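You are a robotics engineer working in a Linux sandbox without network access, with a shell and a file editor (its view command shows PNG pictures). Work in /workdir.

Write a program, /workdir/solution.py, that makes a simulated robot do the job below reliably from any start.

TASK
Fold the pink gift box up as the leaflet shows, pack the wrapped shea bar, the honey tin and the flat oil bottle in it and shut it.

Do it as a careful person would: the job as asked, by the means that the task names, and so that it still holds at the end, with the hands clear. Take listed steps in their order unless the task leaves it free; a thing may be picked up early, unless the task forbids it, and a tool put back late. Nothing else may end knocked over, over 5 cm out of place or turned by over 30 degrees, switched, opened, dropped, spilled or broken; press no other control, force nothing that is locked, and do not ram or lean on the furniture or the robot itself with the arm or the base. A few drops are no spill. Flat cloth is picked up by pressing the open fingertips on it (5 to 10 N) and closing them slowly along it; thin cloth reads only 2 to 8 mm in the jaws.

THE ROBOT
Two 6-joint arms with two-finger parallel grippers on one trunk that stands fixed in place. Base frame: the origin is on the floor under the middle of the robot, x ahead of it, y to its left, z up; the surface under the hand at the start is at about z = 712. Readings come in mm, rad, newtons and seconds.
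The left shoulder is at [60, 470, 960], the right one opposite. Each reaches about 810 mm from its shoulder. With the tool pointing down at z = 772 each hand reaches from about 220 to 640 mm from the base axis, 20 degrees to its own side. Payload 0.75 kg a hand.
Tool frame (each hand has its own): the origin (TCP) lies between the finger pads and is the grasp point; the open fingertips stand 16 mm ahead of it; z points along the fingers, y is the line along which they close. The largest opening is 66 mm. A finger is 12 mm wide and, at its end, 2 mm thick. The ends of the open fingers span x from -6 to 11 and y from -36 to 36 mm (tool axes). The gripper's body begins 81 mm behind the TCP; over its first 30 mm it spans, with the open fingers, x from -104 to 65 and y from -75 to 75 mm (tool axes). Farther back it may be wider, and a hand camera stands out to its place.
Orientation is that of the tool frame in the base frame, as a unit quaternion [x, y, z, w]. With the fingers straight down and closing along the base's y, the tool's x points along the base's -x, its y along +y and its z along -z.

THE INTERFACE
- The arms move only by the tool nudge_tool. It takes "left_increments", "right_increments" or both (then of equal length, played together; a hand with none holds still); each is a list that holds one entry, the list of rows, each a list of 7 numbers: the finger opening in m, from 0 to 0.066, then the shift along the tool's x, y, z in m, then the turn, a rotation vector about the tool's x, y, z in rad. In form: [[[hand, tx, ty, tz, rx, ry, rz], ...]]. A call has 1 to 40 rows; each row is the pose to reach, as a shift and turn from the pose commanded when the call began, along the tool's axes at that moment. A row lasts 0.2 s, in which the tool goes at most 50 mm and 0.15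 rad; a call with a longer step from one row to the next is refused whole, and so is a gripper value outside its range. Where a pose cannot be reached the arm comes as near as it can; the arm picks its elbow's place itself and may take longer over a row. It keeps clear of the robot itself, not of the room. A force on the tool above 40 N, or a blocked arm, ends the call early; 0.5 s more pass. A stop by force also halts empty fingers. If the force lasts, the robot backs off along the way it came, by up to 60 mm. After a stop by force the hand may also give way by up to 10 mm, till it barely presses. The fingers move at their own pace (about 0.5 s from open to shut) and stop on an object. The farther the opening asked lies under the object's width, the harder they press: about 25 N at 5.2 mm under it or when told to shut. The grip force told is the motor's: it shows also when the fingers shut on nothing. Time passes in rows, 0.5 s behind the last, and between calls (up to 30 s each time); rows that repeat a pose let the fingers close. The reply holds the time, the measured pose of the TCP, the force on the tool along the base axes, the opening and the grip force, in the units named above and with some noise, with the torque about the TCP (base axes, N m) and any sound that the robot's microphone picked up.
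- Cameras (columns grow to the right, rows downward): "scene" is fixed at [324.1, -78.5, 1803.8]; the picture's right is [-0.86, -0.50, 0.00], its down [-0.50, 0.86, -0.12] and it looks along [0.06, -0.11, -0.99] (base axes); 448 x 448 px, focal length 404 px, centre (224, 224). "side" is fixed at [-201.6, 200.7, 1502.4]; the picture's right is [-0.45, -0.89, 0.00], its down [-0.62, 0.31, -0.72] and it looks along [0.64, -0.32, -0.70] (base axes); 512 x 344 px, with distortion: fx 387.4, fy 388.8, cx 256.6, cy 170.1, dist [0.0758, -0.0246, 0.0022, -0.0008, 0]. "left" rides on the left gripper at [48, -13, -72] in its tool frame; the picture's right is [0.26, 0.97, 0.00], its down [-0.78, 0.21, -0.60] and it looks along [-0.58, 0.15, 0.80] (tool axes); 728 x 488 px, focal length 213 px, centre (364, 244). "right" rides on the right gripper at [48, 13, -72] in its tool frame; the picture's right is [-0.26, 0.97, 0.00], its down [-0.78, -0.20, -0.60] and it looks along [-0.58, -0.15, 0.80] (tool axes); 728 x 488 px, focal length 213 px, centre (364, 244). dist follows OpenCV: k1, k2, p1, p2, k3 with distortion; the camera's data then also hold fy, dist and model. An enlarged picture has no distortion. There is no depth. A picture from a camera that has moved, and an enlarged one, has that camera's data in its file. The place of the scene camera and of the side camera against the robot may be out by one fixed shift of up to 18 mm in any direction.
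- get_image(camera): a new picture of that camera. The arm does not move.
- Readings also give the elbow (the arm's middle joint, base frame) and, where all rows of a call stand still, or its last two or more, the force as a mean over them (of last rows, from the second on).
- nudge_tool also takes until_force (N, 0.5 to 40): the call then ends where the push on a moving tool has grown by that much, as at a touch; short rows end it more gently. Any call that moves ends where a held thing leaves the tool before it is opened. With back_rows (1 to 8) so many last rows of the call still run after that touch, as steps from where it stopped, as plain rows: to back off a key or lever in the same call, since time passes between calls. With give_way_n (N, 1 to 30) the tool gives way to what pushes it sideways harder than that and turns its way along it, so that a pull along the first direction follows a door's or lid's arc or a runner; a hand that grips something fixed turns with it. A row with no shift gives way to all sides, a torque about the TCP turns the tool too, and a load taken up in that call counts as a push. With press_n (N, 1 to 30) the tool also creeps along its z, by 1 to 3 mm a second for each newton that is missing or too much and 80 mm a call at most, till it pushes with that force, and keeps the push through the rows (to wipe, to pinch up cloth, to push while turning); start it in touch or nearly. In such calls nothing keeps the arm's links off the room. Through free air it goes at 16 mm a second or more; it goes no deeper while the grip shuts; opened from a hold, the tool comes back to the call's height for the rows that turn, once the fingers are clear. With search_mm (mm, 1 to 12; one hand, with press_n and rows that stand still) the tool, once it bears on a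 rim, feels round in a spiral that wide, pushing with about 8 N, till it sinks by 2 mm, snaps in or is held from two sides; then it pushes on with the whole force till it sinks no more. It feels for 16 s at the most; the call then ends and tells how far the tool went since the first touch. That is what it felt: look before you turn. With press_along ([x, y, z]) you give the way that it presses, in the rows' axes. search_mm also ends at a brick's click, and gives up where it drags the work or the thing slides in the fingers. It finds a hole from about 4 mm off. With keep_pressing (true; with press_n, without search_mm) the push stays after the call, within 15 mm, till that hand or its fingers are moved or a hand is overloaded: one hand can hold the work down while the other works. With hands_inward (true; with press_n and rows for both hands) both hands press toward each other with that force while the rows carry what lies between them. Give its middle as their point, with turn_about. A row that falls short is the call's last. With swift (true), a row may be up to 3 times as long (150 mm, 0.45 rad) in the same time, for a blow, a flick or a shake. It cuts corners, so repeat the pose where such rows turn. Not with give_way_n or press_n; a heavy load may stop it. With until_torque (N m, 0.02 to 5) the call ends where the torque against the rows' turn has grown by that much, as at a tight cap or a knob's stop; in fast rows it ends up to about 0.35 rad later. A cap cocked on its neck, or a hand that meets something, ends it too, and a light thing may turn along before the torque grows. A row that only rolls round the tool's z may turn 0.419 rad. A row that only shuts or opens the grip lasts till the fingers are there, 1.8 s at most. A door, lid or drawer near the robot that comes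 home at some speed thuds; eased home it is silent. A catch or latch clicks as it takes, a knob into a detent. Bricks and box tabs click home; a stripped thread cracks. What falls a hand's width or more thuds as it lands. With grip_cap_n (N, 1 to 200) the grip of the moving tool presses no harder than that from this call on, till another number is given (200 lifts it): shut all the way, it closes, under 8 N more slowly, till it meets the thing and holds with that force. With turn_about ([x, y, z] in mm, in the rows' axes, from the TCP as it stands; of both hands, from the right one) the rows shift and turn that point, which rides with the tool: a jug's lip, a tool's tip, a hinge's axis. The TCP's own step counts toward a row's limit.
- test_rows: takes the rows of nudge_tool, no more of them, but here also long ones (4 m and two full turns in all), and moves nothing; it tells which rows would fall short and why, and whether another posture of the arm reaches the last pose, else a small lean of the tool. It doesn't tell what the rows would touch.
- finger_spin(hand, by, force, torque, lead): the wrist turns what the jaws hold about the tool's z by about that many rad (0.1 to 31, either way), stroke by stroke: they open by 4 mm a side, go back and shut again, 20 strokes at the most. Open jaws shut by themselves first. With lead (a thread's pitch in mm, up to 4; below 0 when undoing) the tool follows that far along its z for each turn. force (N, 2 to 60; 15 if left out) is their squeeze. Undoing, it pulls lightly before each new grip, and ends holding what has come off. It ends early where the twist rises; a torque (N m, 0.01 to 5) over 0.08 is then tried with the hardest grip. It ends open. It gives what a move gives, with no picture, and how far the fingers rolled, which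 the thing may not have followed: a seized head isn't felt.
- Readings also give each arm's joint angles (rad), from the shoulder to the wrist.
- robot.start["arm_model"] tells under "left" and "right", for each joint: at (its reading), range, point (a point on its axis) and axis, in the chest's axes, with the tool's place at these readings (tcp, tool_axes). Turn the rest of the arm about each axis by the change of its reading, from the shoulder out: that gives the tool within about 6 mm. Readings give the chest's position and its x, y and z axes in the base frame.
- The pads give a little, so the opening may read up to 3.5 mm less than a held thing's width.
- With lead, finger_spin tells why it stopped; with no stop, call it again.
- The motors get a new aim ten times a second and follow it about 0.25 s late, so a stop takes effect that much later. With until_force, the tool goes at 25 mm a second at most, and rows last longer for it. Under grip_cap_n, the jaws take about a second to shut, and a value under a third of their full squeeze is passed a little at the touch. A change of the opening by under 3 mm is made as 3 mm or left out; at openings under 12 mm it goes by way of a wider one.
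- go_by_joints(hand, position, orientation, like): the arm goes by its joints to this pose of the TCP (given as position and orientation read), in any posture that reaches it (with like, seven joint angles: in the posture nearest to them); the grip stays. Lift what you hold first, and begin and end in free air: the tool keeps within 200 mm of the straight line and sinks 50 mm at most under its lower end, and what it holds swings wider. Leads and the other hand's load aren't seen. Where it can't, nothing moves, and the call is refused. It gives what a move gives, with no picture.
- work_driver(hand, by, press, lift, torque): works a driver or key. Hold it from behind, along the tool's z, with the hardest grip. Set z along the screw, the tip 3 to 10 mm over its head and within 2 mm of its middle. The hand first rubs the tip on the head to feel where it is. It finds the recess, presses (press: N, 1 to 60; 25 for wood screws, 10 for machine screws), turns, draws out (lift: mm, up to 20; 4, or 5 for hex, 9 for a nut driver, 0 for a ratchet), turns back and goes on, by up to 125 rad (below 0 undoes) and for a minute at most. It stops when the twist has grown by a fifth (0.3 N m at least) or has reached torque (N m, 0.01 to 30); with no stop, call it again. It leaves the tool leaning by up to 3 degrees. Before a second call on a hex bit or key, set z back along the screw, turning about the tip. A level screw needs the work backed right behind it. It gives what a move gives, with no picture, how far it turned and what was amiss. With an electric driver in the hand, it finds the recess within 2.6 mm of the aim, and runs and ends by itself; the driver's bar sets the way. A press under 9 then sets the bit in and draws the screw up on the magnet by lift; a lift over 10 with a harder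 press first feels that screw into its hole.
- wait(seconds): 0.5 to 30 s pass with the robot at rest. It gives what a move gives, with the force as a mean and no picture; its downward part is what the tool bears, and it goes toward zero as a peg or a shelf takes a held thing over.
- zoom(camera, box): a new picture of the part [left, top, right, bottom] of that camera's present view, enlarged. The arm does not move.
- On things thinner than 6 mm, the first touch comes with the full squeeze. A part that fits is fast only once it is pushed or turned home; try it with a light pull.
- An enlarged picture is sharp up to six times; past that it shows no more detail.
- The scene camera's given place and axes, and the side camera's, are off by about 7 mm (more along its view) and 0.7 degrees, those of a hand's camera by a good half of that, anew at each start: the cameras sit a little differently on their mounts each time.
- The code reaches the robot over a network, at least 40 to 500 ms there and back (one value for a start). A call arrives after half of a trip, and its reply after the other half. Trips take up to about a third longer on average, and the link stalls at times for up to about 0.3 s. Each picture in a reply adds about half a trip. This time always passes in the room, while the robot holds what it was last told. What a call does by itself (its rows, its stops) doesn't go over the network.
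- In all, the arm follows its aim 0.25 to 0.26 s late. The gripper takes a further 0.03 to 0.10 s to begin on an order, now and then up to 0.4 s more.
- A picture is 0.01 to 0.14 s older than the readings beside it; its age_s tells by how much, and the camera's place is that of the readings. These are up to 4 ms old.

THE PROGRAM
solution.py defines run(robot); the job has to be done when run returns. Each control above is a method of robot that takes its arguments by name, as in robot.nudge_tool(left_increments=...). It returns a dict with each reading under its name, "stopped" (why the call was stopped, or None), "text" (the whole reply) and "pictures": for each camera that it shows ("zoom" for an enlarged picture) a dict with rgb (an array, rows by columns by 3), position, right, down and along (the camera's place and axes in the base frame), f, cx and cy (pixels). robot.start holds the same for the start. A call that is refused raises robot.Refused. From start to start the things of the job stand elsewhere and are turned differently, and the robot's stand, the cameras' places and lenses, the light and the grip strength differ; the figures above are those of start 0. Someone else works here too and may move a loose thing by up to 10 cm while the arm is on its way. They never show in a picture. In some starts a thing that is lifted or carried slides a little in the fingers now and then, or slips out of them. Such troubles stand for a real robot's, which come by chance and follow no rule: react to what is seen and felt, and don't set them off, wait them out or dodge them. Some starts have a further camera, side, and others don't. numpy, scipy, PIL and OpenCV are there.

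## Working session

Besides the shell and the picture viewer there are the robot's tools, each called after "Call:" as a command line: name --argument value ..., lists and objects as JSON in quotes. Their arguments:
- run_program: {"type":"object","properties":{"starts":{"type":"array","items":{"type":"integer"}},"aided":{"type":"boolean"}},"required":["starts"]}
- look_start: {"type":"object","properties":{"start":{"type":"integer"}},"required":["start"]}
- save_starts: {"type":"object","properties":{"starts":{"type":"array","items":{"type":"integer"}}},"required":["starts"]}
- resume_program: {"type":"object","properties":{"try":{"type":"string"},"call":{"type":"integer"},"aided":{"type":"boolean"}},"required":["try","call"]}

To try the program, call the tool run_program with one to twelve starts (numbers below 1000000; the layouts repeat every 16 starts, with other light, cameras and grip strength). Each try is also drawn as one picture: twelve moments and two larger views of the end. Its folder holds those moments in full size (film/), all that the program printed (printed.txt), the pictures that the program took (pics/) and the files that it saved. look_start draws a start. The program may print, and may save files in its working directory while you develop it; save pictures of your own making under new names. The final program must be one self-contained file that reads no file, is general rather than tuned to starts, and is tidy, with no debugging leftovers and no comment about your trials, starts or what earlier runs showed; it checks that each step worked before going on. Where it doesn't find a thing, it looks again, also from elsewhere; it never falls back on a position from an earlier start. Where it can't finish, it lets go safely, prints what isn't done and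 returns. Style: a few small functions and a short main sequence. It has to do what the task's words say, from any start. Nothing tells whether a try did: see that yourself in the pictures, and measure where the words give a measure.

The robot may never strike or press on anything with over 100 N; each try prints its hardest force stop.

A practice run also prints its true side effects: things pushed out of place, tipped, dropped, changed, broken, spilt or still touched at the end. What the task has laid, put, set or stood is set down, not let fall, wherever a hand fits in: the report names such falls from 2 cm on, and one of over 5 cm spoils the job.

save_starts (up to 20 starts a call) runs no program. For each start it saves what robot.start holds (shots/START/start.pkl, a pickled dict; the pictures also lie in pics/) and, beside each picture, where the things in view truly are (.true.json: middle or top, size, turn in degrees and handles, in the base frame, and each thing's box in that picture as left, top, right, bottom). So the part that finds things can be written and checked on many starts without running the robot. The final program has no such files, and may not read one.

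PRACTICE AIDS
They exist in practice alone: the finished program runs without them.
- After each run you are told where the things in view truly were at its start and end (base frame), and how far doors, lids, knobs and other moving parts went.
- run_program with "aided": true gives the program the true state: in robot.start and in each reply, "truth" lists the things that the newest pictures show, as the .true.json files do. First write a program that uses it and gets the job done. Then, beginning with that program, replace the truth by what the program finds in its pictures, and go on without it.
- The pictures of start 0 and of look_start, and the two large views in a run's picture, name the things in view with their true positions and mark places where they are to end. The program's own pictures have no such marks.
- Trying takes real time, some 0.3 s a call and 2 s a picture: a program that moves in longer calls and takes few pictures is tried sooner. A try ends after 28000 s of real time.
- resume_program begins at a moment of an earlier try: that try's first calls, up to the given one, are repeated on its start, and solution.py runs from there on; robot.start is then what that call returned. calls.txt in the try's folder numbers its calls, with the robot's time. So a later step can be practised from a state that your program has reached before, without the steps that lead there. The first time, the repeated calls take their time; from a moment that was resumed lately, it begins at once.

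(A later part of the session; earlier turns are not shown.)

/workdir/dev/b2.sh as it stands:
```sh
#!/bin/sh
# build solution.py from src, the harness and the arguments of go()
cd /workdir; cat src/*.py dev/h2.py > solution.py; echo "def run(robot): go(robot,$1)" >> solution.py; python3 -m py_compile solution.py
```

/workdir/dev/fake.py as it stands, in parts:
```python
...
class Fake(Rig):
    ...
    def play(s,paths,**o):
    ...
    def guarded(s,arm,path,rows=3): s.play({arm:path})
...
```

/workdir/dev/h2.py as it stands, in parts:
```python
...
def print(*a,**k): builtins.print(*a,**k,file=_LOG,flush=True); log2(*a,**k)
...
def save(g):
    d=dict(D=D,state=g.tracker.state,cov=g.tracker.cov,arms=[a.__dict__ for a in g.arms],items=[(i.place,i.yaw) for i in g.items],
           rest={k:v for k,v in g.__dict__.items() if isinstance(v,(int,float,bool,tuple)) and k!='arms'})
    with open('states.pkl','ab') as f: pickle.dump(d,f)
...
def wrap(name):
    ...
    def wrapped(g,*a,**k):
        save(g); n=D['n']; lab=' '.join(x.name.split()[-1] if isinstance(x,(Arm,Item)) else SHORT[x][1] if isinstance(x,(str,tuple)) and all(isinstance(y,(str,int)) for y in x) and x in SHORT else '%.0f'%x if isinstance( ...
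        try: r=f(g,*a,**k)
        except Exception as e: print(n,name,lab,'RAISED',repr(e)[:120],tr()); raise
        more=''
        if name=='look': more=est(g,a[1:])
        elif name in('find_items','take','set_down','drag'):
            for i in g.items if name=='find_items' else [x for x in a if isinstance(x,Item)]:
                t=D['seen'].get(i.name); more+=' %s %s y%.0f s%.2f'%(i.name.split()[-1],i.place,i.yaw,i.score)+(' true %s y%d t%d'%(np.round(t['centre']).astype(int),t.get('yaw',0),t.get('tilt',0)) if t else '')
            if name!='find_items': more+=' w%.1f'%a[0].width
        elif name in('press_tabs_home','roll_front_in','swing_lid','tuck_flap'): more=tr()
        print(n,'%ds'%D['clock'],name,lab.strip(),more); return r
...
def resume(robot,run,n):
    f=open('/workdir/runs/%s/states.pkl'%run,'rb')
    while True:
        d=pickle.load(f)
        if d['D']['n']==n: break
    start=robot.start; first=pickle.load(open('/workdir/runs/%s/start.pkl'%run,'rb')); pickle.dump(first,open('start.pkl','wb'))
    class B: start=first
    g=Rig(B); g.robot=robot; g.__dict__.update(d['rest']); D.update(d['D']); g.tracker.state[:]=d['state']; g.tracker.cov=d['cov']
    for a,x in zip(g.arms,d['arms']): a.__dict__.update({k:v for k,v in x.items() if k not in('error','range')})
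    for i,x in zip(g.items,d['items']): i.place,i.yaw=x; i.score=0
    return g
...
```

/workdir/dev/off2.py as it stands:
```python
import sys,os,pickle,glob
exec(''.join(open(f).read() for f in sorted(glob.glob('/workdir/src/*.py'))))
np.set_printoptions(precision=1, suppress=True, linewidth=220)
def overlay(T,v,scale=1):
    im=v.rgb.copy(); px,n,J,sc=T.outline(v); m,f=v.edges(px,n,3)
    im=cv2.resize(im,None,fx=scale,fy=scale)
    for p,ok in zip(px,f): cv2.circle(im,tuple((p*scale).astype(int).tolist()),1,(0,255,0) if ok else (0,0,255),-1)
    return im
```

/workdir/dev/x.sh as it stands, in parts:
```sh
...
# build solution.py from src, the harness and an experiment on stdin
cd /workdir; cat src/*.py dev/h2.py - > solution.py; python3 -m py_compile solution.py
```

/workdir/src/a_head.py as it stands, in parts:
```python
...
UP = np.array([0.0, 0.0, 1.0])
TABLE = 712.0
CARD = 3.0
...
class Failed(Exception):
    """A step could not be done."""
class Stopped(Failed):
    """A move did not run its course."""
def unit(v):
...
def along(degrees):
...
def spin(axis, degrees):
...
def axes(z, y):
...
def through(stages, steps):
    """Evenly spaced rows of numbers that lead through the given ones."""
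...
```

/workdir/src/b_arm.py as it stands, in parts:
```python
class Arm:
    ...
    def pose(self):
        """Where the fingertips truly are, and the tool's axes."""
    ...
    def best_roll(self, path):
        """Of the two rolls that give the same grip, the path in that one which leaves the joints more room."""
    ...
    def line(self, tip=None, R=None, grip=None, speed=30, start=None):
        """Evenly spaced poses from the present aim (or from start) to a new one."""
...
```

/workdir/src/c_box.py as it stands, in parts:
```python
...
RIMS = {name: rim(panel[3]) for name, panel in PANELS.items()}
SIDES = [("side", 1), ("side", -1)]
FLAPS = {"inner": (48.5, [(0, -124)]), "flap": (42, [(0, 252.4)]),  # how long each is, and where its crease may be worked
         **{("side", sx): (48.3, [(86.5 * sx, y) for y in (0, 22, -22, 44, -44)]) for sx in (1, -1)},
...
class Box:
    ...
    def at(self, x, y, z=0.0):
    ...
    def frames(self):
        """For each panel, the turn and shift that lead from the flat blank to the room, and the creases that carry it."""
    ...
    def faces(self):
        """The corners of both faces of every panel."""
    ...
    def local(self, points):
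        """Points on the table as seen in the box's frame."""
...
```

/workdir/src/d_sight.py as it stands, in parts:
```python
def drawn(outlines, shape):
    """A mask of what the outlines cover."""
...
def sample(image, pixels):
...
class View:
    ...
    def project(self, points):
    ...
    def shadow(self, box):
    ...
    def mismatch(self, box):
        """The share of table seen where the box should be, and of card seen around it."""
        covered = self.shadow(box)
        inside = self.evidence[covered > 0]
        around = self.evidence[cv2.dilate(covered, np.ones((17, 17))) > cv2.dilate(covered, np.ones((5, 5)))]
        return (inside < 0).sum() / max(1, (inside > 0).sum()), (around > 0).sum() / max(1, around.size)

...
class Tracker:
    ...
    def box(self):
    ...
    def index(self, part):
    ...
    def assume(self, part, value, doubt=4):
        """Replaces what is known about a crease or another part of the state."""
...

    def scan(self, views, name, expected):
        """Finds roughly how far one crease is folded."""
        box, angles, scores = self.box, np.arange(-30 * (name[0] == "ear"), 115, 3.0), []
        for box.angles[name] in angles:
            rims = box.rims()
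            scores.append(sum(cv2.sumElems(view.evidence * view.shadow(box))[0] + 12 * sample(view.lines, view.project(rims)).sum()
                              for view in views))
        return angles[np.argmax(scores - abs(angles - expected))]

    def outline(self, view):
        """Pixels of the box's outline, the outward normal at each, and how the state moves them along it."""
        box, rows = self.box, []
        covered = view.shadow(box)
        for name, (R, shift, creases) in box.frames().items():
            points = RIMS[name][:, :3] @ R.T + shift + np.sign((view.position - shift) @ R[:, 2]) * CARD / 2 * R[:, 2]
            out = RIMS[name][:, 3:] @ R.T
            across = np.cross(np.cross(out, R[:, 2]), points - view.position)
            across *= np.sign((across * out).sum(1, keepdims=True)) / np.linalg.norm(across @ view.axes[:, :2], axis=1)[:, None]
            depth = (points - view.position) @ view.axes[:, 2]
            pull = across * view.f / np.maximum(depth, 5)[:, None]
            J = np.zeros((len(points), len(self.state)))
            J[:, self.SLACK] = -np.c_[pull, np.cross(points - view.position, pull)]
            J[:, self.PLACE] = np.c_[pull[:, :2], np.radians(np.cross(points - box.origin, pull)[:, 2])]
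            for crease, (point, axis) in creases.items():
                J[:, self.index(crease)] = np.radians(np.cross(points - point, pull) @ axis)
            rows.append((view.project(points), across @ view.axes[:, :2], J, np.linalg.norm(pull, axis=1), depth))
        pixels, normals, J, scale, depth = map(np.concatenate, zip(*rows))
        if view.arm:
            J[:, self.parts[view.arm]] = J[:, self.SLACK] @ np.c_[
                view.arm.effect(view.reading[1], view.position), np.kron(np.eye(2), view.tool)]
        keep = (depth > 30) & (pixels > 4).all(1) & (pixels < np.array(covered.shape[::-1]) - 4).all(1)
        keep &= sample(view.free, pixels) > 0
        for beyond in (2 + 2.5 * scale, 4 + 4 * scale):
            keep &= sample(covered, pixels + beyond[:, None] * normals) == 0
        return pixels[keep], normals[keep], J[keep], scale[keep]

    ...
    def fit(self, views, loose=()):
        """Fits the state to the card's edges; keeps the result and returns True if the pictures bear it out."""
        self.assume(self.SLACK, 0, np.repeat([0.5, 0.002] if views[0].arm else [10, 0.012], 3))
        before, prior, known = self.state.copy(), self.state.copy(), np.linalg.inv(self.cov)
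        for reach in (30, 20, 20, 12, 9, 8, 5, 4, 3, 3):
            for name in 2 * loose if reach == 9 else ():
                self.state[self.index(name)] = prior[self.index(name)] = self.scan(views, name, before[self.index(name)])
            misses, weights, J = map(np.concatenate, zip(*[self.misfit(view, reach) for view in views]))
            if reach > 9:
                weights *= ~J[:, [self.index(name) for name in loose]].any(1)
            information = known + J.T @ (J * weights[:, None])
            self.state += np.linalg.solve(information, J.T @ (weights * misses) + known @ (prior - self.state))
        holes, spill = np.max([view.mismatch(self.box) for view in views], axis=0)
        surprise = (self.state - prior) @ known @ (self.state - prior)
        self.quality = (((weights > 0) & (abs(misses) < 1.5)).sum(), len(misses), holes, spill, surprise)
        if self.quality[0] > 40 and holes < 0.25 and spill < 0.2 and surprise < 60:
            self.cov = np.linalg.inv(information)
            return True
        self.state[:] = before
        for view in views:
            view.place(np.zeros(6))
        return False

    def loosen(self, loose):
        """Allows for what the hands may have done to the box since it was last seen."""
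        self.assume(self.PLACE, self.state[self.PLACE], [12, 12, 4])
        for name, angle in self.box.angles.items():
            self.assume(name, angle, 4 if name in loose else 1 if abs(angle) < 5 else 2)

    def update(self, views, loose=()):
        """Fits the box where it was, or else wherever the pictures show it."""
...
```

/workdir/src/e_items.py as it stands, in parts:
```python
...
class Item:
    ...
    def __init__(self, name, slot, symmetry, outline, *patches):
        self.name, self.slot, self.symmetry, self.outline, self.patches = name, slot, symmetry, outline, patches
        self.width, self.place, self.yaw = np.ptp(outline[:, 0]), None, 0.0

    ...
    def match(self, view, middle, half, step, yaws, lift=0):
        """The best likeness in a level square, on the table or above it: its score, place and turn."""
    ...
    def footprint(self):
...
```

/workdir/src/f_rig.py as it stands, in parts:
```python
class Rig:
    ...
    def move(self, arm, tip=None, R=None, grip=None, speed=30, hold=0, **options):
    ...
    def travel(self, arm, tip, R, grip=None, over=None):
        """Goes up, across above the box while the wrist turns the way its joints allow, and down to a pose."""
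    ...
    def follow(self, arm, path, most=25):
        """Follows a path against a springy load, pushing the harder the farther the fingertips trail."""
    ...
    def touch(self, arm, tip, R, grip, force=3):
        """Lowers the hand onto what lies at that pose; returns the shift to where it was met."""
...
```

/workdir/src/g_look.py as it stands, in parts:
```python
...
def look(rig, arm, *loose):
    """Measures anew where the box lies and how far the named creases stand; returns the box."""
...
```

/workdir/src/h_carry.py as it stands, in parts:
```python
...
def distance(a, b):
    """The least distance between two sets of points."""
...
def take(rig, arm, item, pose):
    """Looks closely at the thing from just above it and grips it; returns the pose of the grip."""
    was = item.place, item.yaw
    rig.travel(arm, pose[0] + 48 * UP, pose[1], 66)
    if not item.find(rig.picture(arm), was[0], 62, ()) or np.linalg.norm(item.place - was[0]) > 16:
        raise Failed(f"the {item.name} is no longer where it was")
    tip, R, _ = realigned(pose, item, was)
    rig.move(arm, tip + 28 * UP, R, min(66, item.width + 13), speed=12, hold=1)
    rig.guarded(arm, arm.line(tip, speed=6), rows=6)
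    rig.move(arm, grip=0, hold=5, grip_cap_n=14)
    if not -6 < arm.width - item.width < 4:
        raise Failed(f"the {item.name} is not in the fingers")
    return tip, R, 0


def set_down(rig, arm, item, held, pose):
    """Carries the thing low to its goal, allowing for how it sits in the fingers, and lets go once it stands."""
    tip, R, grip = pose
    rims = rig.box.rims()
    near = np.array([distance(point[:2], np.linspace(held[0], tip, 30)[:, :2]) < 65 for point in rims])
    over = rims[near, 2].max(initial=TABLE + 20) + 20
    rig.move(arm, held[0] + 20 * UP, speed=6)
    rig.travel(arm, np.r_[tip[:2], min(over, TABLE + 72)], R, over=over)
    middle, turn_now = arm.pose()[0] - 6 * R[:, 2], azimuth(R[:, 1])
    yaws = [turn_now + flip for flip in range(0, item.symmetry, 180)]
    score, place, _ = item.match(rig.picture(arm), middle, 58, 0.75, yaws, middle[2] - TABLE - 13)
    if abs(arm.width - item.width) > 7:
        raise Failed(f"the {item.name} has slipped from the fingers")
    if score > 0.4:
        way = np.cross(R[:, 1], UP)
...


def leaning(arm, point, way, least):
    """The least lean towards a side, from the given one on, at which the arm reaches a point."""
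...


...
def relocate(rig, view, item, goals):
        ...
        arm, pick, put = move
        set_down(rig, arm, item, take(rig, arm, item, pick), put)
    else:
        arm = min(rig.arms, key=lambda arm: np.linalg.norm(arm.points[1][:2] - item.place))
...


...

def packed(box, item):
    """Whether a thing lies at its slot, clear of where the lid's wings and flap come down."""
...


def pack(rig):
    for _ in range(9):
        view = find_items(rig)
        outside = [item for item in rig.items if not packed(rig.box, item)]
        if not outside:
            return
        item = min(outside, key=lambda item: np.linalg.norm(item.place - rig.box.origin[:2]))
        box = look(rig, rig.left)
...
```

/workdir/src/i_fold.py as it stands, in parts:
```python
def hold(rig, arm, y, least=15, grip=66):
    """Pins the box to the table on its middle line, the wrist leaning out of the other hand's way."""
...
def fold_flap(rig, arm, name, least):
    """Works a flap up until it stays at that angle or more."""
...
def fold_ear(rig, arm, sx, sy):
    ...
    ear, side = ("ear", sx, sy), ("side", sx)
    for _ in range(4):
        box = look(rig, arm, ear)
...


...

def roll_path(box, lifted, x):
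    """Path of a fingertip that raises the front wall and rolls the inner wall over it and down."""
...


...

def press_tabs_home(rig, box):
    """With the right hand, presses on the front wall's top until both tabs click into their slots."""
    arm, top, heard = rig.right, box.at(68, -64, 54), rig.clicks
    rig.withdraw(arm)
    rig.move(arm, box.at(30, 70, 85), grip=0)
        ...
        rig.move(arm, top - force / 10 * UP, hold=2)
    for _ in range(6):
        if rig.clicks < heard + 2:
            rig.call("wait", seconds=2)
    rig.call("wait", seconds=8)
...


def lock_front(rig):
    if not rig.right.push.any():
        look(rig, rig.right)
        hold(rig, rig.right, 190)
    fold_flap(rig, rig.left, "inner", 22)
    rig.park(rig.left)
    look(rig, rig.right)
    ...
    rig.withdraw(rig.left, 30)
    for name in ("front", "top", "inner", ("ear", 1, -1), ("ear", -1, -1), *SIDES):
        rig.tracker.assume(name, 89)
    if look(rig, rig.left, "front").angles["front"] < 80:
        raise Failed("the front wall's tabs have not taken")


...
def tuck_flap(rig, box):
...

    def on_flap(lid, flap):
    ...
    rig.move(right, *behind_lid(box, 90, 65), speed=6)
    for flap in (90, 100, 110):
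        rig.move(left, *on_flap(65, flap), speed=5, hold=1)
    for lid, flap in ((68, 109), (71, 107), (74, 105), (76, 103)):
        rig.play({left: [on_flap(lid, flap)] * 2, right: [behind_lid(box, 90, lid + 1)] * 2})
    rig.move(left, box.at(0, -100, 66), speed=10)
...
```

View /tmp/m.png

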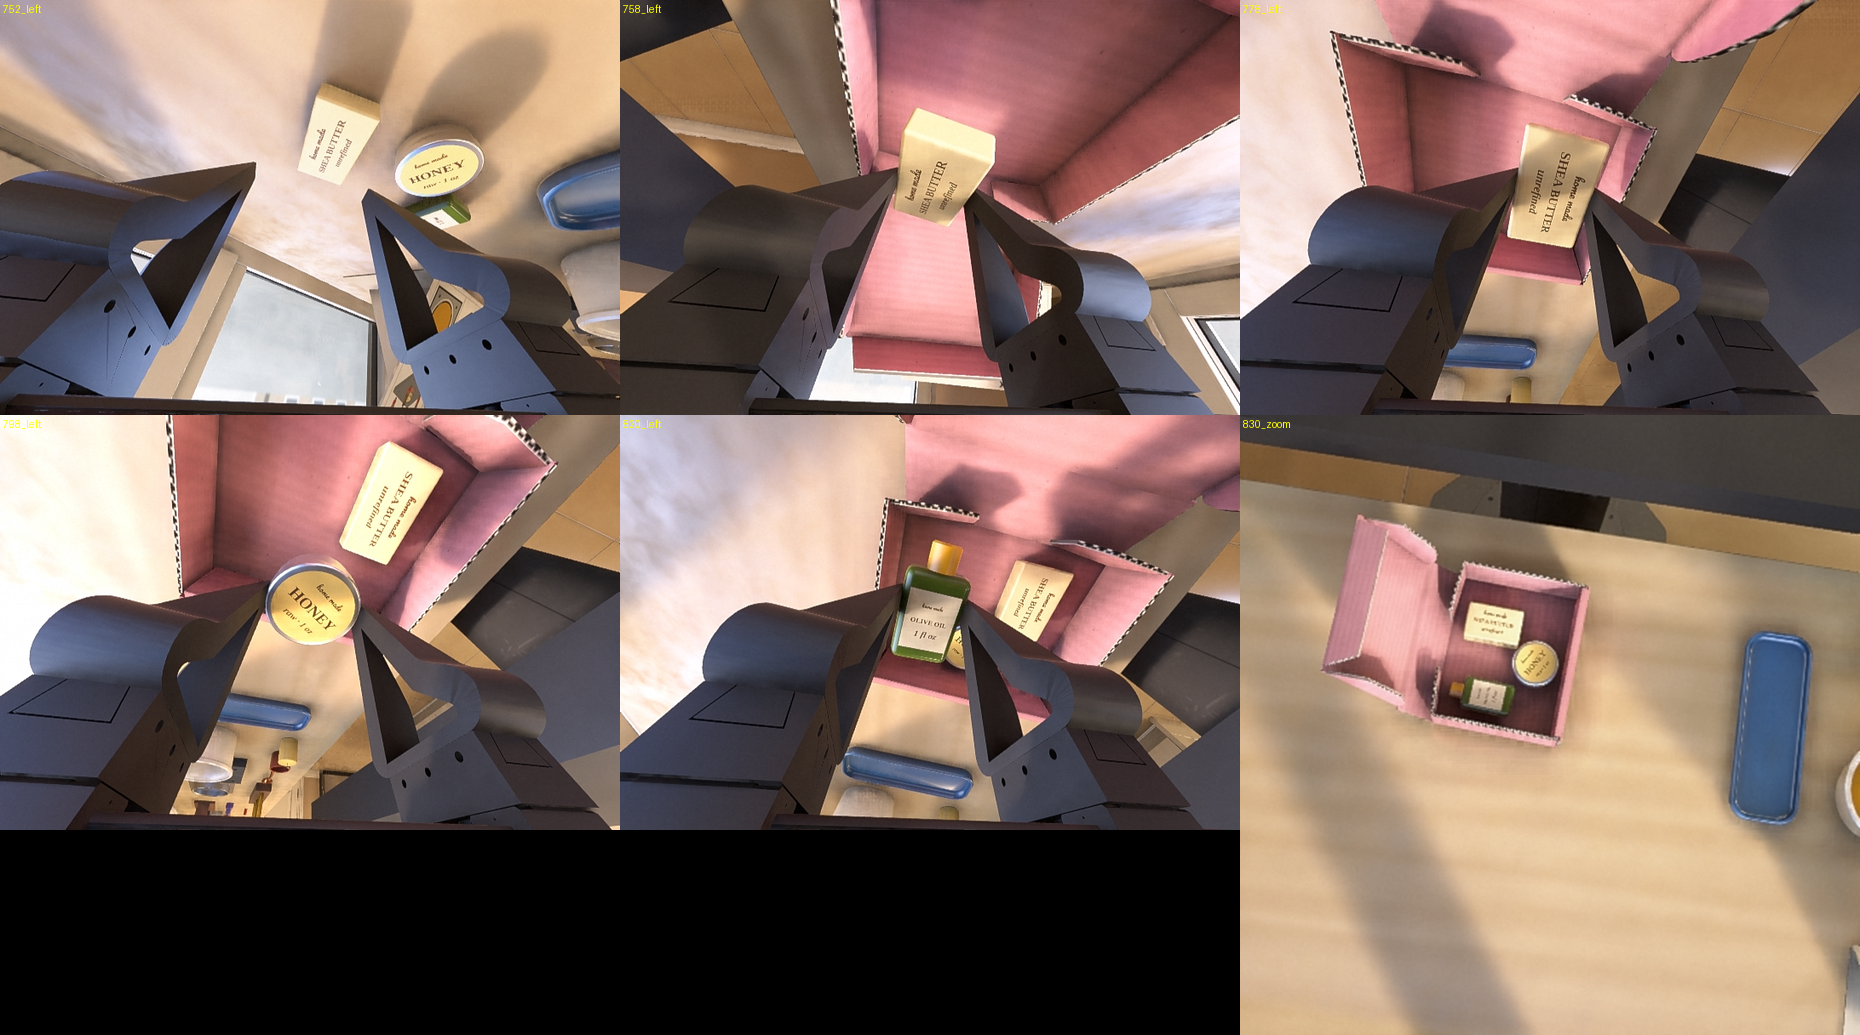

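```bash
cd /workdir && cat dev/relook.py; N=686 python3 dev/relook.py 063_start15 2>&1 | cut -c1-200 | tail -20; ls /tmp/o_686*
```

```text
# replay the looks of runs offline: relook.py run... (env N=call to draw overlays)
exec(open('/workdir/dev/off2.py').read())
import json
from PIL import Image
SH={('side',-1):'LS',('side',1):'RS',('ear',-1,-1):'LFE',('ear',1,-1):'RFE',('ear',-1,1):'LBE',('ear',1,1):'RBE','front':'FW','top':'WT','inner':'IW','back':'BW','lid':'LID','flap':'FLAP',('wing',-1):'LW',('wing',1):'RW'}
def looks(run):
    f=open(f'/workdir/runs/{run}/looks.pkl','rb')
    while True:
        try: yield pickle.load(f)
        except EOFError: return
for run in sys.argv[1:]:
    start=pickle.load(open(f'/workdir/runs/{run}/start.pkl','rb')); arms={n:Arm(n,start) for n in('left','right')}; T=Tracker(list(arms.values()))
    pics=[(j,json.load(open(j))) for j in sorted(glob.glob(f'/workdir/runs/{run}/pics/*.json')) if 'true' not in j]
    for d in looks(run):
        if os.environ.get('N') and str(d['n']) not in os.environ['N'].split(',') or d['n']<int(os.environ.get('FROM',0)): continue
        T.state[:]=d['state']; T.cov=d['cov'].copy(); views=[]
        for name,reading,pos in d['views']:
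            j,meta=min(pics,key=lambda p:np.linalg.norm(np.array(p[1]['position'])-pos)+(0 if name or 'zoom' in p[0] else 99))
            if not name: break
            a=arms[name]; a.read,a.q=reading
            views.append(View({**meta,'rgb':np.array(Image.open(j[:-4]+'png').convert('RGB'))},a))
        else:
            ok=T.update(views,d['loose']); b=T.box; t=d['box']
            s=' '.join('%s=%.0f/%.0f'%(SH[k],b.angles[k],d['truth'][k]) for k in SH if d['truth'][k] is not None and (k in d['loose'] or abs(b.angles[k]-d['truth'][k])>6))
            print(run,d['n'],ok,'%d/%d in %.2f ar %.2f s %.0f'%T.quality,t and (b.origin[:2]-t['centre'][:2]),t and '%.1f'%((b.yaw-t['yaw']+180)%360-180),s)
            if os.environ.get('N'):
                for k,v in enumerate(views): Image.fromarray(overlay(T,v,2)[:620]).save('/tmp/o_%d_%d.png'%(d['n'],k))
063_start15 686 True 385/528 in 0.03 ar 0.07 s 9 [3.5 4.3] -0.7 LBE=78/85 WT=91/80 IW=89/100
/tmp/o_686_0.png
```

View /tmp/o_686_0.png

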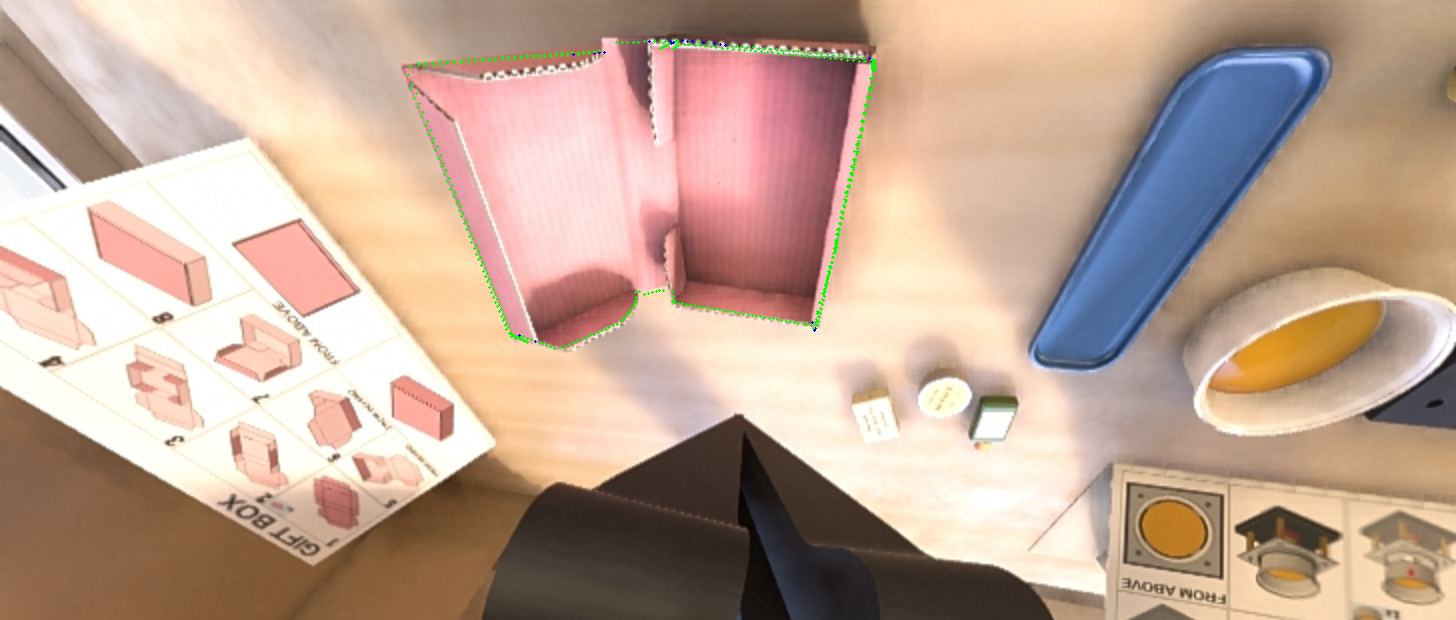

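```bash
cd /workdir && cat dev/off2.py | head -20; python3 dev/relook.py 062_start15 063_start15 062_start11 062_start0 > /tmp/before.txt 2>&1; python3 - <<'E'
import sys; sys.path.insert(0,'dev'); from ed import *
sub('src/d_sight.py','''        box, rows = self.box, []
        covered = view.shadow(box)
        for name, (R, shift, creases) in box.frames().items():
            points = RIMS[name][:, :3] @ R.T + shift + np.sign((view.position - shift) @ R[:, 2]) * CARD / 2 * R[:, 2]
''','''        box, rows, edge_on = self.box, [], []
        covered = view.shadow(box)
        for name, (R, shift, creases) in box.frames().items():
            facing = unit(view.position - shift) @ R[:, 2]
            points = RIMS[name][:, :3] @ R.T + shift + np.sign(facing) * CARD / 2 * R[:, 2]
            edge_on += [view.project(points)] * int(abs(facing) < 0.12)
''')
sub('src/d_sight.py','''        keep &= sample(view.free, pixels) > 0
''','''        keep &= sample(view.free, pixels) > sample(cv2.dilate(drawn(edge_on, covered.shape), np.ones((7, 7))), pixels)
''')
E
python3 dev/relook.py 062_start15 063_start15 062_start11 062_start0 > /tmp/after.txt 2>&1
cat > dev/cmp.py <<'E'
import re,sys,numpy as np
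def load(f):
    d={}
    for l in open(f):
        m=re.match(r'(\S+) (\d+) (\w+) (\d+)/(\d+).*\[ *(\S+) +(\S+?) *\] (\S+)(.*)',l)
        if m: d[m[1],int(m[2])]=(m[3]=='True',float(m[6]),float(m[7]),float(m[8]),m[9].strip(),int(m[4]))
    return d
a,b=load(sys.argv[1]),load(sys.argv[2])
for run in sorted({k[0] for k in a}):
    for d in(a,b):
        e=np.array([v[1:4] for k,v in d.items() if k[0]==run and v[0]]); print(run,len(e),'fail',sum(not v[0] for k,v in d.items() if k[0]==run),'mean',e.mean(0).round(1),'sd',e.std(0).round(2))
for k in a:
    if k in b and (a[k][0]!=b[k][0] or abs(a[k][1]-b[k][1])+abs(a[k][2]-b[k][2])>2): print(k,a[k][:4],a[k][4][:40],'->',b[k][:4],b[k][4][:40])
E
python3 dev/cmp.py /tmp/before.txt /tmp/after.txt
```

```text
import sys,os,pickle,glob
exec(''.join(open(f).read() for f in sorted(glob.glob('/workdir/src/*.py'))))
np.set_printoptions(precision=1, suppress=True, linewidth=220)
def overlay(T,v,scale=1):
    im=v.rgb.copy(); px,n,J,sc=T.outline(v); m,f=v.edges(px,n,3)
    im=cv2.resize(im,None,fx=scale,fy=scale)
    for p,ok in zip(px,f): cv2.circle(im,tuple((p*scale).astype(int).tolist()),1,(0,255,0) if ok else (0,0,255),-1)
    return im
062_start0 43 fail 0 mean [ 1.2 -0.4 -0.2] sd [4.51 1.6  0.78]
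062_start0 42 fail 1 mean [ 0.7 -0.4 -0.2] sd [3.41 1.63 0.78]
062_start11 46 fail 0 mean [-6.2 -0.8  0. ] sd [2.69 2.15 0.49]
062_start11 46 fail 0 mean [-6.6 -0.8  0.1] sd [1.95 2.1  0.33]
062_start15 68 fail 0 mean [-0.9  2.5  0.3] sd [1.53 1.38 0.37]
062_start15 68 fail 0 mean [-1.3  2.5  0.3] sd [0.93 1.36 0.3 ]
063_start15 10 fail 1 mean [ 2.2  3.5 -0.5] sd [1.55 1.08 0.54]
063_start15 9 fail 2 mean [0.1 2.1 0.1] sd [0.72 0.78 0.41]
('062_start15', 274) (True, 1.3, 2.0, -0.4) RBE=75/81 -> (True, -0.8, 1.5, 0.0) RBE=78/81
('062_start15', 285) (True, 1.1, 2.1, -0.0) RBE=81/85 -> (True, -0.9, 2.2, 0.3) RBE=81/85
('062_start15', 327) (True, -0.9, 3.6, 0.5) RFE=80/81 -> (True, -2.6, 2.9, 0.5) RFE=81/81
('062_start15', 446) (True, 1.8, 4.9, -0.1) FW=89/90 WT=89/80 IW=89/99 -> (True, -3.0, 4.5, 0.4) FW=90/90 WT=89/80 IW=89/99
('062_start15', 448) (True, 4.2, 4.6, -0.9) LS=95/89 WT=90/80 IW=89/99 -> (True, -0.7, 4.1, 0.1) WT=89/80 IW=89/99
('062_start15', 646) (True, 3.5, 4.2, -0.7) RFE=77/90 WT=90/79 IW=89/100 BW=1/0 -> (True, 0.1, 2.4, 0.3) RFE=77/90 WT=90/79 IW=89/100 BW=0/0
('062_start15', 681) (True, 4.6, 3.8, -0.7) LS=95/89 RFE=81/90 WT=91/79 IW=89/100 -> (True, 0.4, 3.3, -0.1) RFE=79/90 WT=90/79 IW=89/100
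('063_start15', 646) (True, 3.5, 4.5, -0.7) RFE=77/90 WT=90/79 IW=89/100 BW=1/0 -> (True, 0.1, 2.4, 0.3) RFE=77/90 WT=90/79 IW=89/100 BW=0/0
('063_start15', 686) (True, 3.5, 4.3, -0.7) LBE=78/85 WT=91/80 IW=89/100 -> (True, -0.8, 2.3, 0.8) RFE=83/90 LBE=78/85 WT=91/80 IW=89/100
('063_start15', 705) (True, 4.7, 2.6, -0.4) LS=95/89 LBE=78/85 WT=92/80 IW=89/100 -> (True, 0.5, 2.5, -0.3) LBE=78/85 WT=92/80 IW=89/100
('063_start15', 725) (True, 2.8, 4.4, -0.9) LS=95/89 LBE=78/85 WT=95/80 IW=91/100 -> (True, 0.9, 1.9, -0.2) LBE=78/85 WT=92/80 IW=89/100
('063_start15', 745) (True, 2.7, 2.8, -1.3) LS=95/89 LBE=78/85 WT=95/79 IW=91/100 -> (True, 0.5, 2.2, -0.2) LBE=78/85 WT=95/79 IW=91/100
('063_start15', 770) (True, 2.8, 3.8, -1.1) LS=95/89 LBE=78/85 RBE=79/85 WT=95/79 IW -> (True, 0.5, 1.9, -0.1) LBE=78/85 RBE=79/85 WT=96/79 IW=91/100
('063_start15', 797) (True, 1.5, 3.7, -0.4) LBE=78/85 RBE=78/85 WT=98/79 IW=93/100 B -> (True, -1.3, 2.4, -0.4) LBE=78/85 RBE=79/85 WT=96/79 IW=91/100 B
('063_start15', 842) (True, -0.8, 3.4, 0.6) LFE=83/90 LBE=78/86 RBE=78/86 WT=100/79  -> (False, -1.5, -3.3, 1.6) LBE=78/86 RBE=78/86 WT=98/79 IW=93/100 B
('062_start11', 146) (True, -4.5, -2.4, 0.1) LS=60/59 -> (True, -5.7, -1.5, -0.1) LS=58/59
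('062_start11', 251) (True, -9.9, -0.5, 0.1) LS=81/81 -> (True, -6.3, 0.0, 0.0) LS=82/81
('062_start11', 288) (True, -5.5, 0.7, -1.0) RBE=78/81 -> (True, -8.0, 0.0, -0.5) RBE=78/81
('062_start11', 319) (True, 5.0, 1.2, -2.2) LS=86/78 RFE=-16/-3 -> (True, -5.9, 0.8, -0.2) RFE=-3/-3
('062_start11', 380) (True, -2.7, -0.0, -0.3) RFE=82/82 -> (True, -6.6, 0.8, 0.4) RFE=84/82
('062_start0', 135) (True, 20.4, 0.2, 0.3) LS=89/58 -> (False, 21.2, 0.4, -5.0) LS=92/58
('062_start0', 238) (True, -0.6, -1.6, 0.3) LS=81/81 -> (True, 2.2, -1.1, 0.3) LS=81/81
('062_start0', 275) (True, 3.1, -0.2, -0.5) RBE=78/81 -> (True, 1.3, -0.6, -0.2) RBE=78/81
```

```bash
cd /workdir && grep -E "^063_start15 (838|842)" /tmp/after.txt | cut -c1-200; N=838 python3 dev/relook.py 063_start15 >/dev/null; python3 dev/mont.py 2 900 /tmp/o_838_0.png /tmp/o_838_1.png
```

```text
063_start15 838 False 205/377 in 0.14 ar 0.38 s 4 [-1.5 -3.3] 1.6 LBE=78/86 RBE=78/86 WT=98/79 IW=93/100 BW=43/48 LID=14/40
063_start15 842 False 236/364 in 0.19 ar 0.29 s 25 [-1.5 -3.3] 1.6 LBE=78/86 RBE=78/86 WT=98/79 IW=93/100 BW=43/48 LID=14/40
```

View /tmp/m.png

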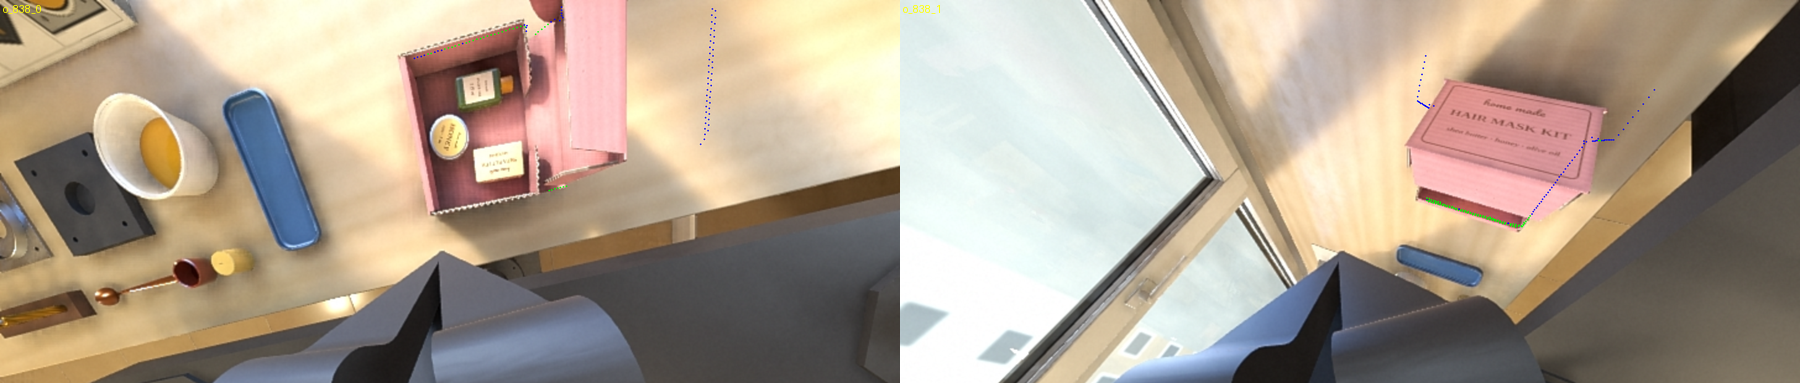

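```bash
cd /workdir && python3 - <<'E'
import sys; sys.path.insert(0,'dev'); from ed import *
sub('src/c_box.py','FLAPS = {','LOCKED = ["front", "top", "inner", ("ear", 1, -1), ("ear", -1, -1), *SIDES]  # what the tabs hold in place\nFLAPS = {')
cut('src/d_sight.py','    def scan(','    def outline(','''    def scan(self, views, names, expected):
        """Finds roughly how far the named creases are folded."""
        box = self.box

        def merit(angles):
            box.angles.update(zip(names, angles))
            rims = box.rims()
            return sum(cv2.sumElems(view.evidence * view.shadow(box))[0] + 12 * sample(view.lines, view.project(rims)).sum()
                       for view in views) - abs(angles - expected).sum()
        steps = np.arange(-30 * (names[0][0] == "ear"), 127 if "inner" in names else 115, 3.0 * len(names))
        return max(product(steps, repeat=len(names)), key=merit)

''')
sub('src/d_sight.py','''        for reach in (30, 20, 20, 12, 9, 8, 5, 4, 3, 3):
            for name in 2 * loose if reach == 9 else ():
                self.state[self.index(name)] = prior[self.index(name)] = self.scan(views, name, before[self.index(name)])
''','''        folds = [self.index(name) for name in loose]
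        for reach in (30, 20, 20, 12, 9, 8, 5, 4, 3, 3):
            if loose and reach == 9:
                self.state[folds] = prior[folds] = self.scan(views, loose, before[folds])
''')
sub('src/d_sight.py','~J[:, [self.index(name) for name in loose]].any(1)','~J[:, folds].any(1)')
sub('src/d_sight.py','''        for name, angle in self.box.angles.items():
            self.assume(name, angle, 4 if name in loose else 1 if abs(angle) < 5 else 2)
''','''        angles = self.box.angles
        firm = LOCKED if angles["front"] > 85 else ()
        for name, angle in angles.items():
            self.assume(name, angle, 4 if name in loose else 0.2 if name in firm else 1 if abs(angle) < 5 else 2)
''')
cut('src/h_carry.py','def set_down','def leaning','''def set_down(rig, arm, item, pose):
    """Carries the thing low to its goal and lets go once it stands."""
    tip, R, grip = pose
    rims, way = rig.box.rims(), np.linspace(arm.aim[0], tip, 30)[:, :2]
    over = rims[[distance(point[:2], way) < 65 for point in rims], 2].max(initial=TABLE + 20) + 20
    arm.push = 0 * UP
    rig.move(arm, arm.aim[0] + 20 * UP, speed=6)
    rig.travel(arm, np.r_[tip[:2], min(over, TABLE + 72)], R, over=over)
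    if abs(arm.width - item.width) > 7:
        raise Failed(f"the {item.name} has slipped from the fingers")
    item.boxed = (abs(rig.box.local(tip[:2])) < 80).all()
    tip = tip + item.boxed * CARD * UP
    rig.guarded(arm, arm.line(tip + 7 * UP, speed=8))
    if rig.touch(arm, tip, R, 0)[2] > 12:
        raise Stopped(f"the {item.name} has met something")
    arm.push = 0 * UP
    rig.move(arm, grip=grip, hold=3)
    rig.move(arm, arm.aim[0] + 30 * UP, speed=8)


''')
sub('src/h_carry.py','''    return tip, R, 0


def set_down''','''    return tip, R, pose[2]


def set_down''')
sub('src/h_carry.py','''    was = item.place, item.yaw
    rig.travel''','''    was, item.boxed = (item.place, item.yaw), False
    rig.travel''')
sub('src/h_carry.py','''        set_down(rig, arm, item, take(rig, arm, item, pick), put)
''','''        pick = take(rig, arm, item, pick)
        try:
            set_down(rig, arm, item, put)
        except Stopped:
            set_down(rig, arm, item, pick)
''')
sub('src/e_items.py','self.width, self.place, self.yaw = np.ptp(outline[:, 0]), None, 0.0','self.width, self.place, self.yaw, self.boxed = np.ptp(outline[:, 0]), None, 0.0, False')
cut('src/h_carry.py','def packed','def pack(','''def packed(box, item, slack):
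    """Whether a thing was set down near its slot and lies clear of where the lid's wings and flap come down."""
    x, y = box.local(item.footprint()).T
    near = item.boxed and np.linalg.norm(box.local(item.place) - item.slot) < slack
    return near and abs(x).max() < 75 and -58 < y.min() and y.max() < 70


''')
sub('src/h_carry.py','''        outside = [item for item in rig.items if not packed(rig.box, item)]
        if not outside:
            return
''','''        if all(packed(rig.box, item, 25) for item in rig.items):
            return
        outside = [item for item in rig.items if not packed(rig.box, item, 11)]
''')
sub('src/i_fold.py','''    for flap in (90, 100, 110):
        rig.move(left, *on_flap(65, flap), speed=5, hold=1)
    for lid, flap in ((68, 109), (71, 107), (74, 105), (76, 103)):
''','''    for flap in (90, 110, 130):
        rig.move(left, *on_flap(65, flap), speed=5, hold=1)
    for lid, flap in ((68, 127), (71, 124), (74, 120), (76, 115)):
''')
sub('src/i_fold.py','''    for name in ("front", "top", "inner", ("ear", 1, -1), ("ear", -1, -1), *SIDES):
''','''    for name in LOCKED:
''')
sub('src/z_main.py','for _ in range(4):','for _ in range(6):')
sub('dev/h2.py',"items=[(i.place,i.yaw) for i in g.items]","items=[(i.place,i.yaw,i.boxed) for i in g.items]")
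sub('dev/h2.py',"i.place,i.yaw=x; i.score=0","i.place,i.yaw=x[:2]; i.boxed=x[-1] if len(x)>2 else False; i.score=0")
sub('dev/h2.py'," %s %s y%.0f s%.2f'%(i.name.split()[-1],i.place,i.yaw,i.score)+(' true %s y%d t%d'%(np.round(t['centre']).astype(int),t.get('yaw',0),t.get('tilt',0)) if t else '')"," %s s%.2f'%(i.name.split()[-1],i.score)+(' %s%s t%d'%(np.round(t['centre']).astype(int),np.round(i.place-t['centre'][:2]).astype(int) if name!='set_down' else '',t.get('tilt',0)) if t else ' %s'%i.place)")
E
python3 dev/relook.py 062_start15 063_start15 062_start11 062_start0 > /tmp/after2.txt 2>&1; python3 dev/cmp.py /tmp/after.txt /tmp/after2.txt; grep -E "^063" /tmp/after2.txt | cut -c1-150; nproc
```

```text
062_start0 42 fail 1 mean [ 0.7 -0.4 -0.2] sd [3.41 1.63 0.78]
062_start0 42 fail 1 mean [ 0.7 -0.4 -0.2] sd [3.41 1.63 0.78]
062_start11 46 fail 0 mean [-6.6 -0.8  0.1] sd [1.95 2.1  0.33]
062_start11 46 fail 0 mean [-6.6 -0.8  0.1] sd [1.95 2.1  0.33]
062_start15 68 fail 0 mean [-1.3  2.5  0.3] sd [0.93 1.36 0.3 ]
062_start15 68 fail 0 mean [-1.3  2.5  0.3] sd [0.93 1.36 0.29]
063_start15 9 fail 2 mean [0.1 2.1 0.1] sd [0.72 0.78 0.41]
063_start15 11 fail 0 mean [-0.3  2.   0.2] sd [0.87 0.86 0.46]
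('063_start15', 838) (False, -1.5, -3.3, 1.6) LBE=78/86 RBE=78/86 WT=98/79 IW=93/100 B -> (True, -1.5, 2.3, 0.6) LBE=78/86 RBE=78/86 WT=99/79 IW=93/100 B
('063_start15', 842) (False, -1.5, -3.3, 1.6) LBE=78/86 RBE=78/86 WT=98/79 IW=93/100 B -> (True, -1.3, 0.6, 1.1) LBE=78/86 RBE=78/86 WT=99/79 IW=93/100 B
063_start15 646 True 189/308 in 0.04 ar 0.00 s 1 [0.1 2.4] 0.3 RFE=77/90 WT=90/79 IW=89/100 BW=0/0
063_start15 657 True 337/475 in 0.05 ar 0.02 s 19 [-0.1  0.1] 0.4 RFE=78/90 WT=90/79 IW=89/100 BW=19/19
063_start15 682 True 233/296 in 0.05 ar 0.00 s 2 [-0.   3.4] 0.2 RFE=79/90 LBE=78/85 WT=91/80 IW=89/100 BW=40/42 LID=20/19
063_start15 686 True 171/181 in 0.02 ar 0.00 s 2 [-0.8  2.3] 0.8 RFE=83/90 LBE=78/85 WT=91/80 IW=89/100
063_start15 705 True 171/180 in 0.04 ar 0.01 s 3 [0.5 2.5] -0.3 LBE=78/85 WT=92/80 IW=89/100
063_start15 725 True 170/181 in 0.07 ar 0.02 s 4 [0.9 1.9] -0.2 LBE=78/85 WT=92/80 IW=89/100
063_start15 745 True 169/178 in 0.09 ar 0.02 s 3 [0.5 2.2] -0.2 LBE=78/85 WT=95/79 IW=91/100
063_start15 770 True 173/181 in 0.14 ar 0.00 s 4 [0.5 1.9] -0.1 LBE=78/85 RBE=79/85 WT=96/79 IW=91/100
063_start15 797 True 296/348 in 0.13 ar 0.00 s 17 [-1.7  2.2] -0.3 LBE=78/85 RBE=79/85 WT=96/79 IW=91/100 BW=41/41 LID=17/18
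063_start15 838 True 372/505 in 0.14 ar 0.00 s 7 [-1.5  2.3] 0.6 LBE=78/86 RBE=78/86 WT=99/79 IW=93/100 BW=43/48 LID=45/40
063_start15 842 True 387/490 in 0.18 ar 0.00 s 7 [-1.3  0.6] 1.1 LBE=78/86 RBE=78/86 WT=99/79 IW=93/100 BW=45/48 LID=43/40
2
```

```bash
cd /workdir && python3 - <<'E'
import sys; sys.path.insert(0,'dev'); from ed import *
sub('src/d_sight.py','''        inside = self.evidence[covered > 0]
''','''        inside = self.evidence[covered > drawn([self.project(box.faces()[0])], covered.shape)]
''')
sub('src/d_sight.py','"""The share of table seen where the box should be, and of card seen around it."""','"""The share of table seen where the panels around the base should be, and of card seen around the box."""')
cut('src/i_fold.py','def roll_path','def press_tabs_home','''def roll_path(box, x):
    """Path of a fingertip that raises the front wall and rolls the inner wall over it and down."""
    out, foot, bent = box.way(0, -1), box.at(x, -71.7, CARD / 2), box.angles["top"] + box.angles["inner"]
    stages = [(wall, min(bent + more, 88), tilt, 0, 0) for wall, more, tilt in ((0, 0, -30), (24, 16, -30), (55, 22, -28), (82, 32, -8))]
    stages = through([*stages, (82, 98, 0, 16, 1), (82, 135, 0, 12, 1), (88, 178, 0, 3, 1)], (5, 5, 6, 6, 6, 8))[:-1]
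    path = []
    for wall, bend, tilt, beyond, opened in stages:
        wall = max(wall, min(box.angles["front"], 82))
        facing = wall + bend
        u, z = (48.1 * along(wall) + 6.9 * along(wall + bend * (0.2 + bend / 600)) + 46 * along(facing)
                + 2.5 * along(facing - 90) - 14 * along(max(facing, 113 + tilt)))
        width, swing = (beyond - u) * opened, spin(np.cross(out, UP), tilt)
        path.append((foot + u * out + max(z, 2) * UP + swing @ out * width / 2, swing @ axes(-UP, out), width))
    return path


def roll_front_in(rig, box):
    """With the left hand, rolls the inner wall over the ears and pinches it to the front wall."""
    arm, out = rig.left, box.way(0, -1)
    path = arm.best_roll(roll_path(box, -54))
    tip, R, _ = path[0]
    rig.travel(arm, tip + 20 * out + 10 * UP, R, 0)
    rig.move(arm, tip + 10 * out, speed=10)
    rig.move(arm, tip, speed=6)
    rig.play({arm: path[:8]}, grip_cap_n=200)
    rig.follow(arm, path[8:-4])
    arm.push = -8 * UP
    rig.play({arm: [(box.at(-54, -68.3, 18), path[-1][1], 0)] * 4})


''')
sub('src/i_fold.py','''        look(rig, rig.right)
        hold(rig, rig.right, 190)
    fold_flap(rig, rig.left, "inner", 22)
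''','''        look(rig, rig.right, "front", "inner")
        hold(rig, rig.right, 190)
    if rig.box.angles["front"] < 12:
        fold_flap(rig, rig.left, "inner", 22)
''')
sub('src/i_fold.py','''    if look(rig, rig.left, "front").angles["front"] < 80:
''','''    if not rig.clicks or look(rig, rig.left, "front").angles["front"] < 80:
''')
sub('src/i_fold.py','''    arm, top, heard = rig.right, box.at(68, -64, 54), rig.clicks
''','''    arm, top = rig.right, box.at(68, -64, 54)
''')
sub('src/i_fold.py','''        if rig.clicks < heard + 2:
''','''        if not rig.clicks:
''')
sub('src/i_fold.py','''    for name in LOCKED:
        rig.tracker.assume(name, 89)
''','''    for name in LOCKED if rig.clicks else ():
        rig.tracker.assume(name, 89)
''')
E
grep -h "heard" runs/0[3-6]*/log.txt | sort | uniq -c | sort -rn | cut -c1-120 | head -20; dev/b2.sh "until=9,tries=3"
```

```text
      1    TEXT ['heard: click, click']
      1    TEXT 435 ['heard: click, click']
```

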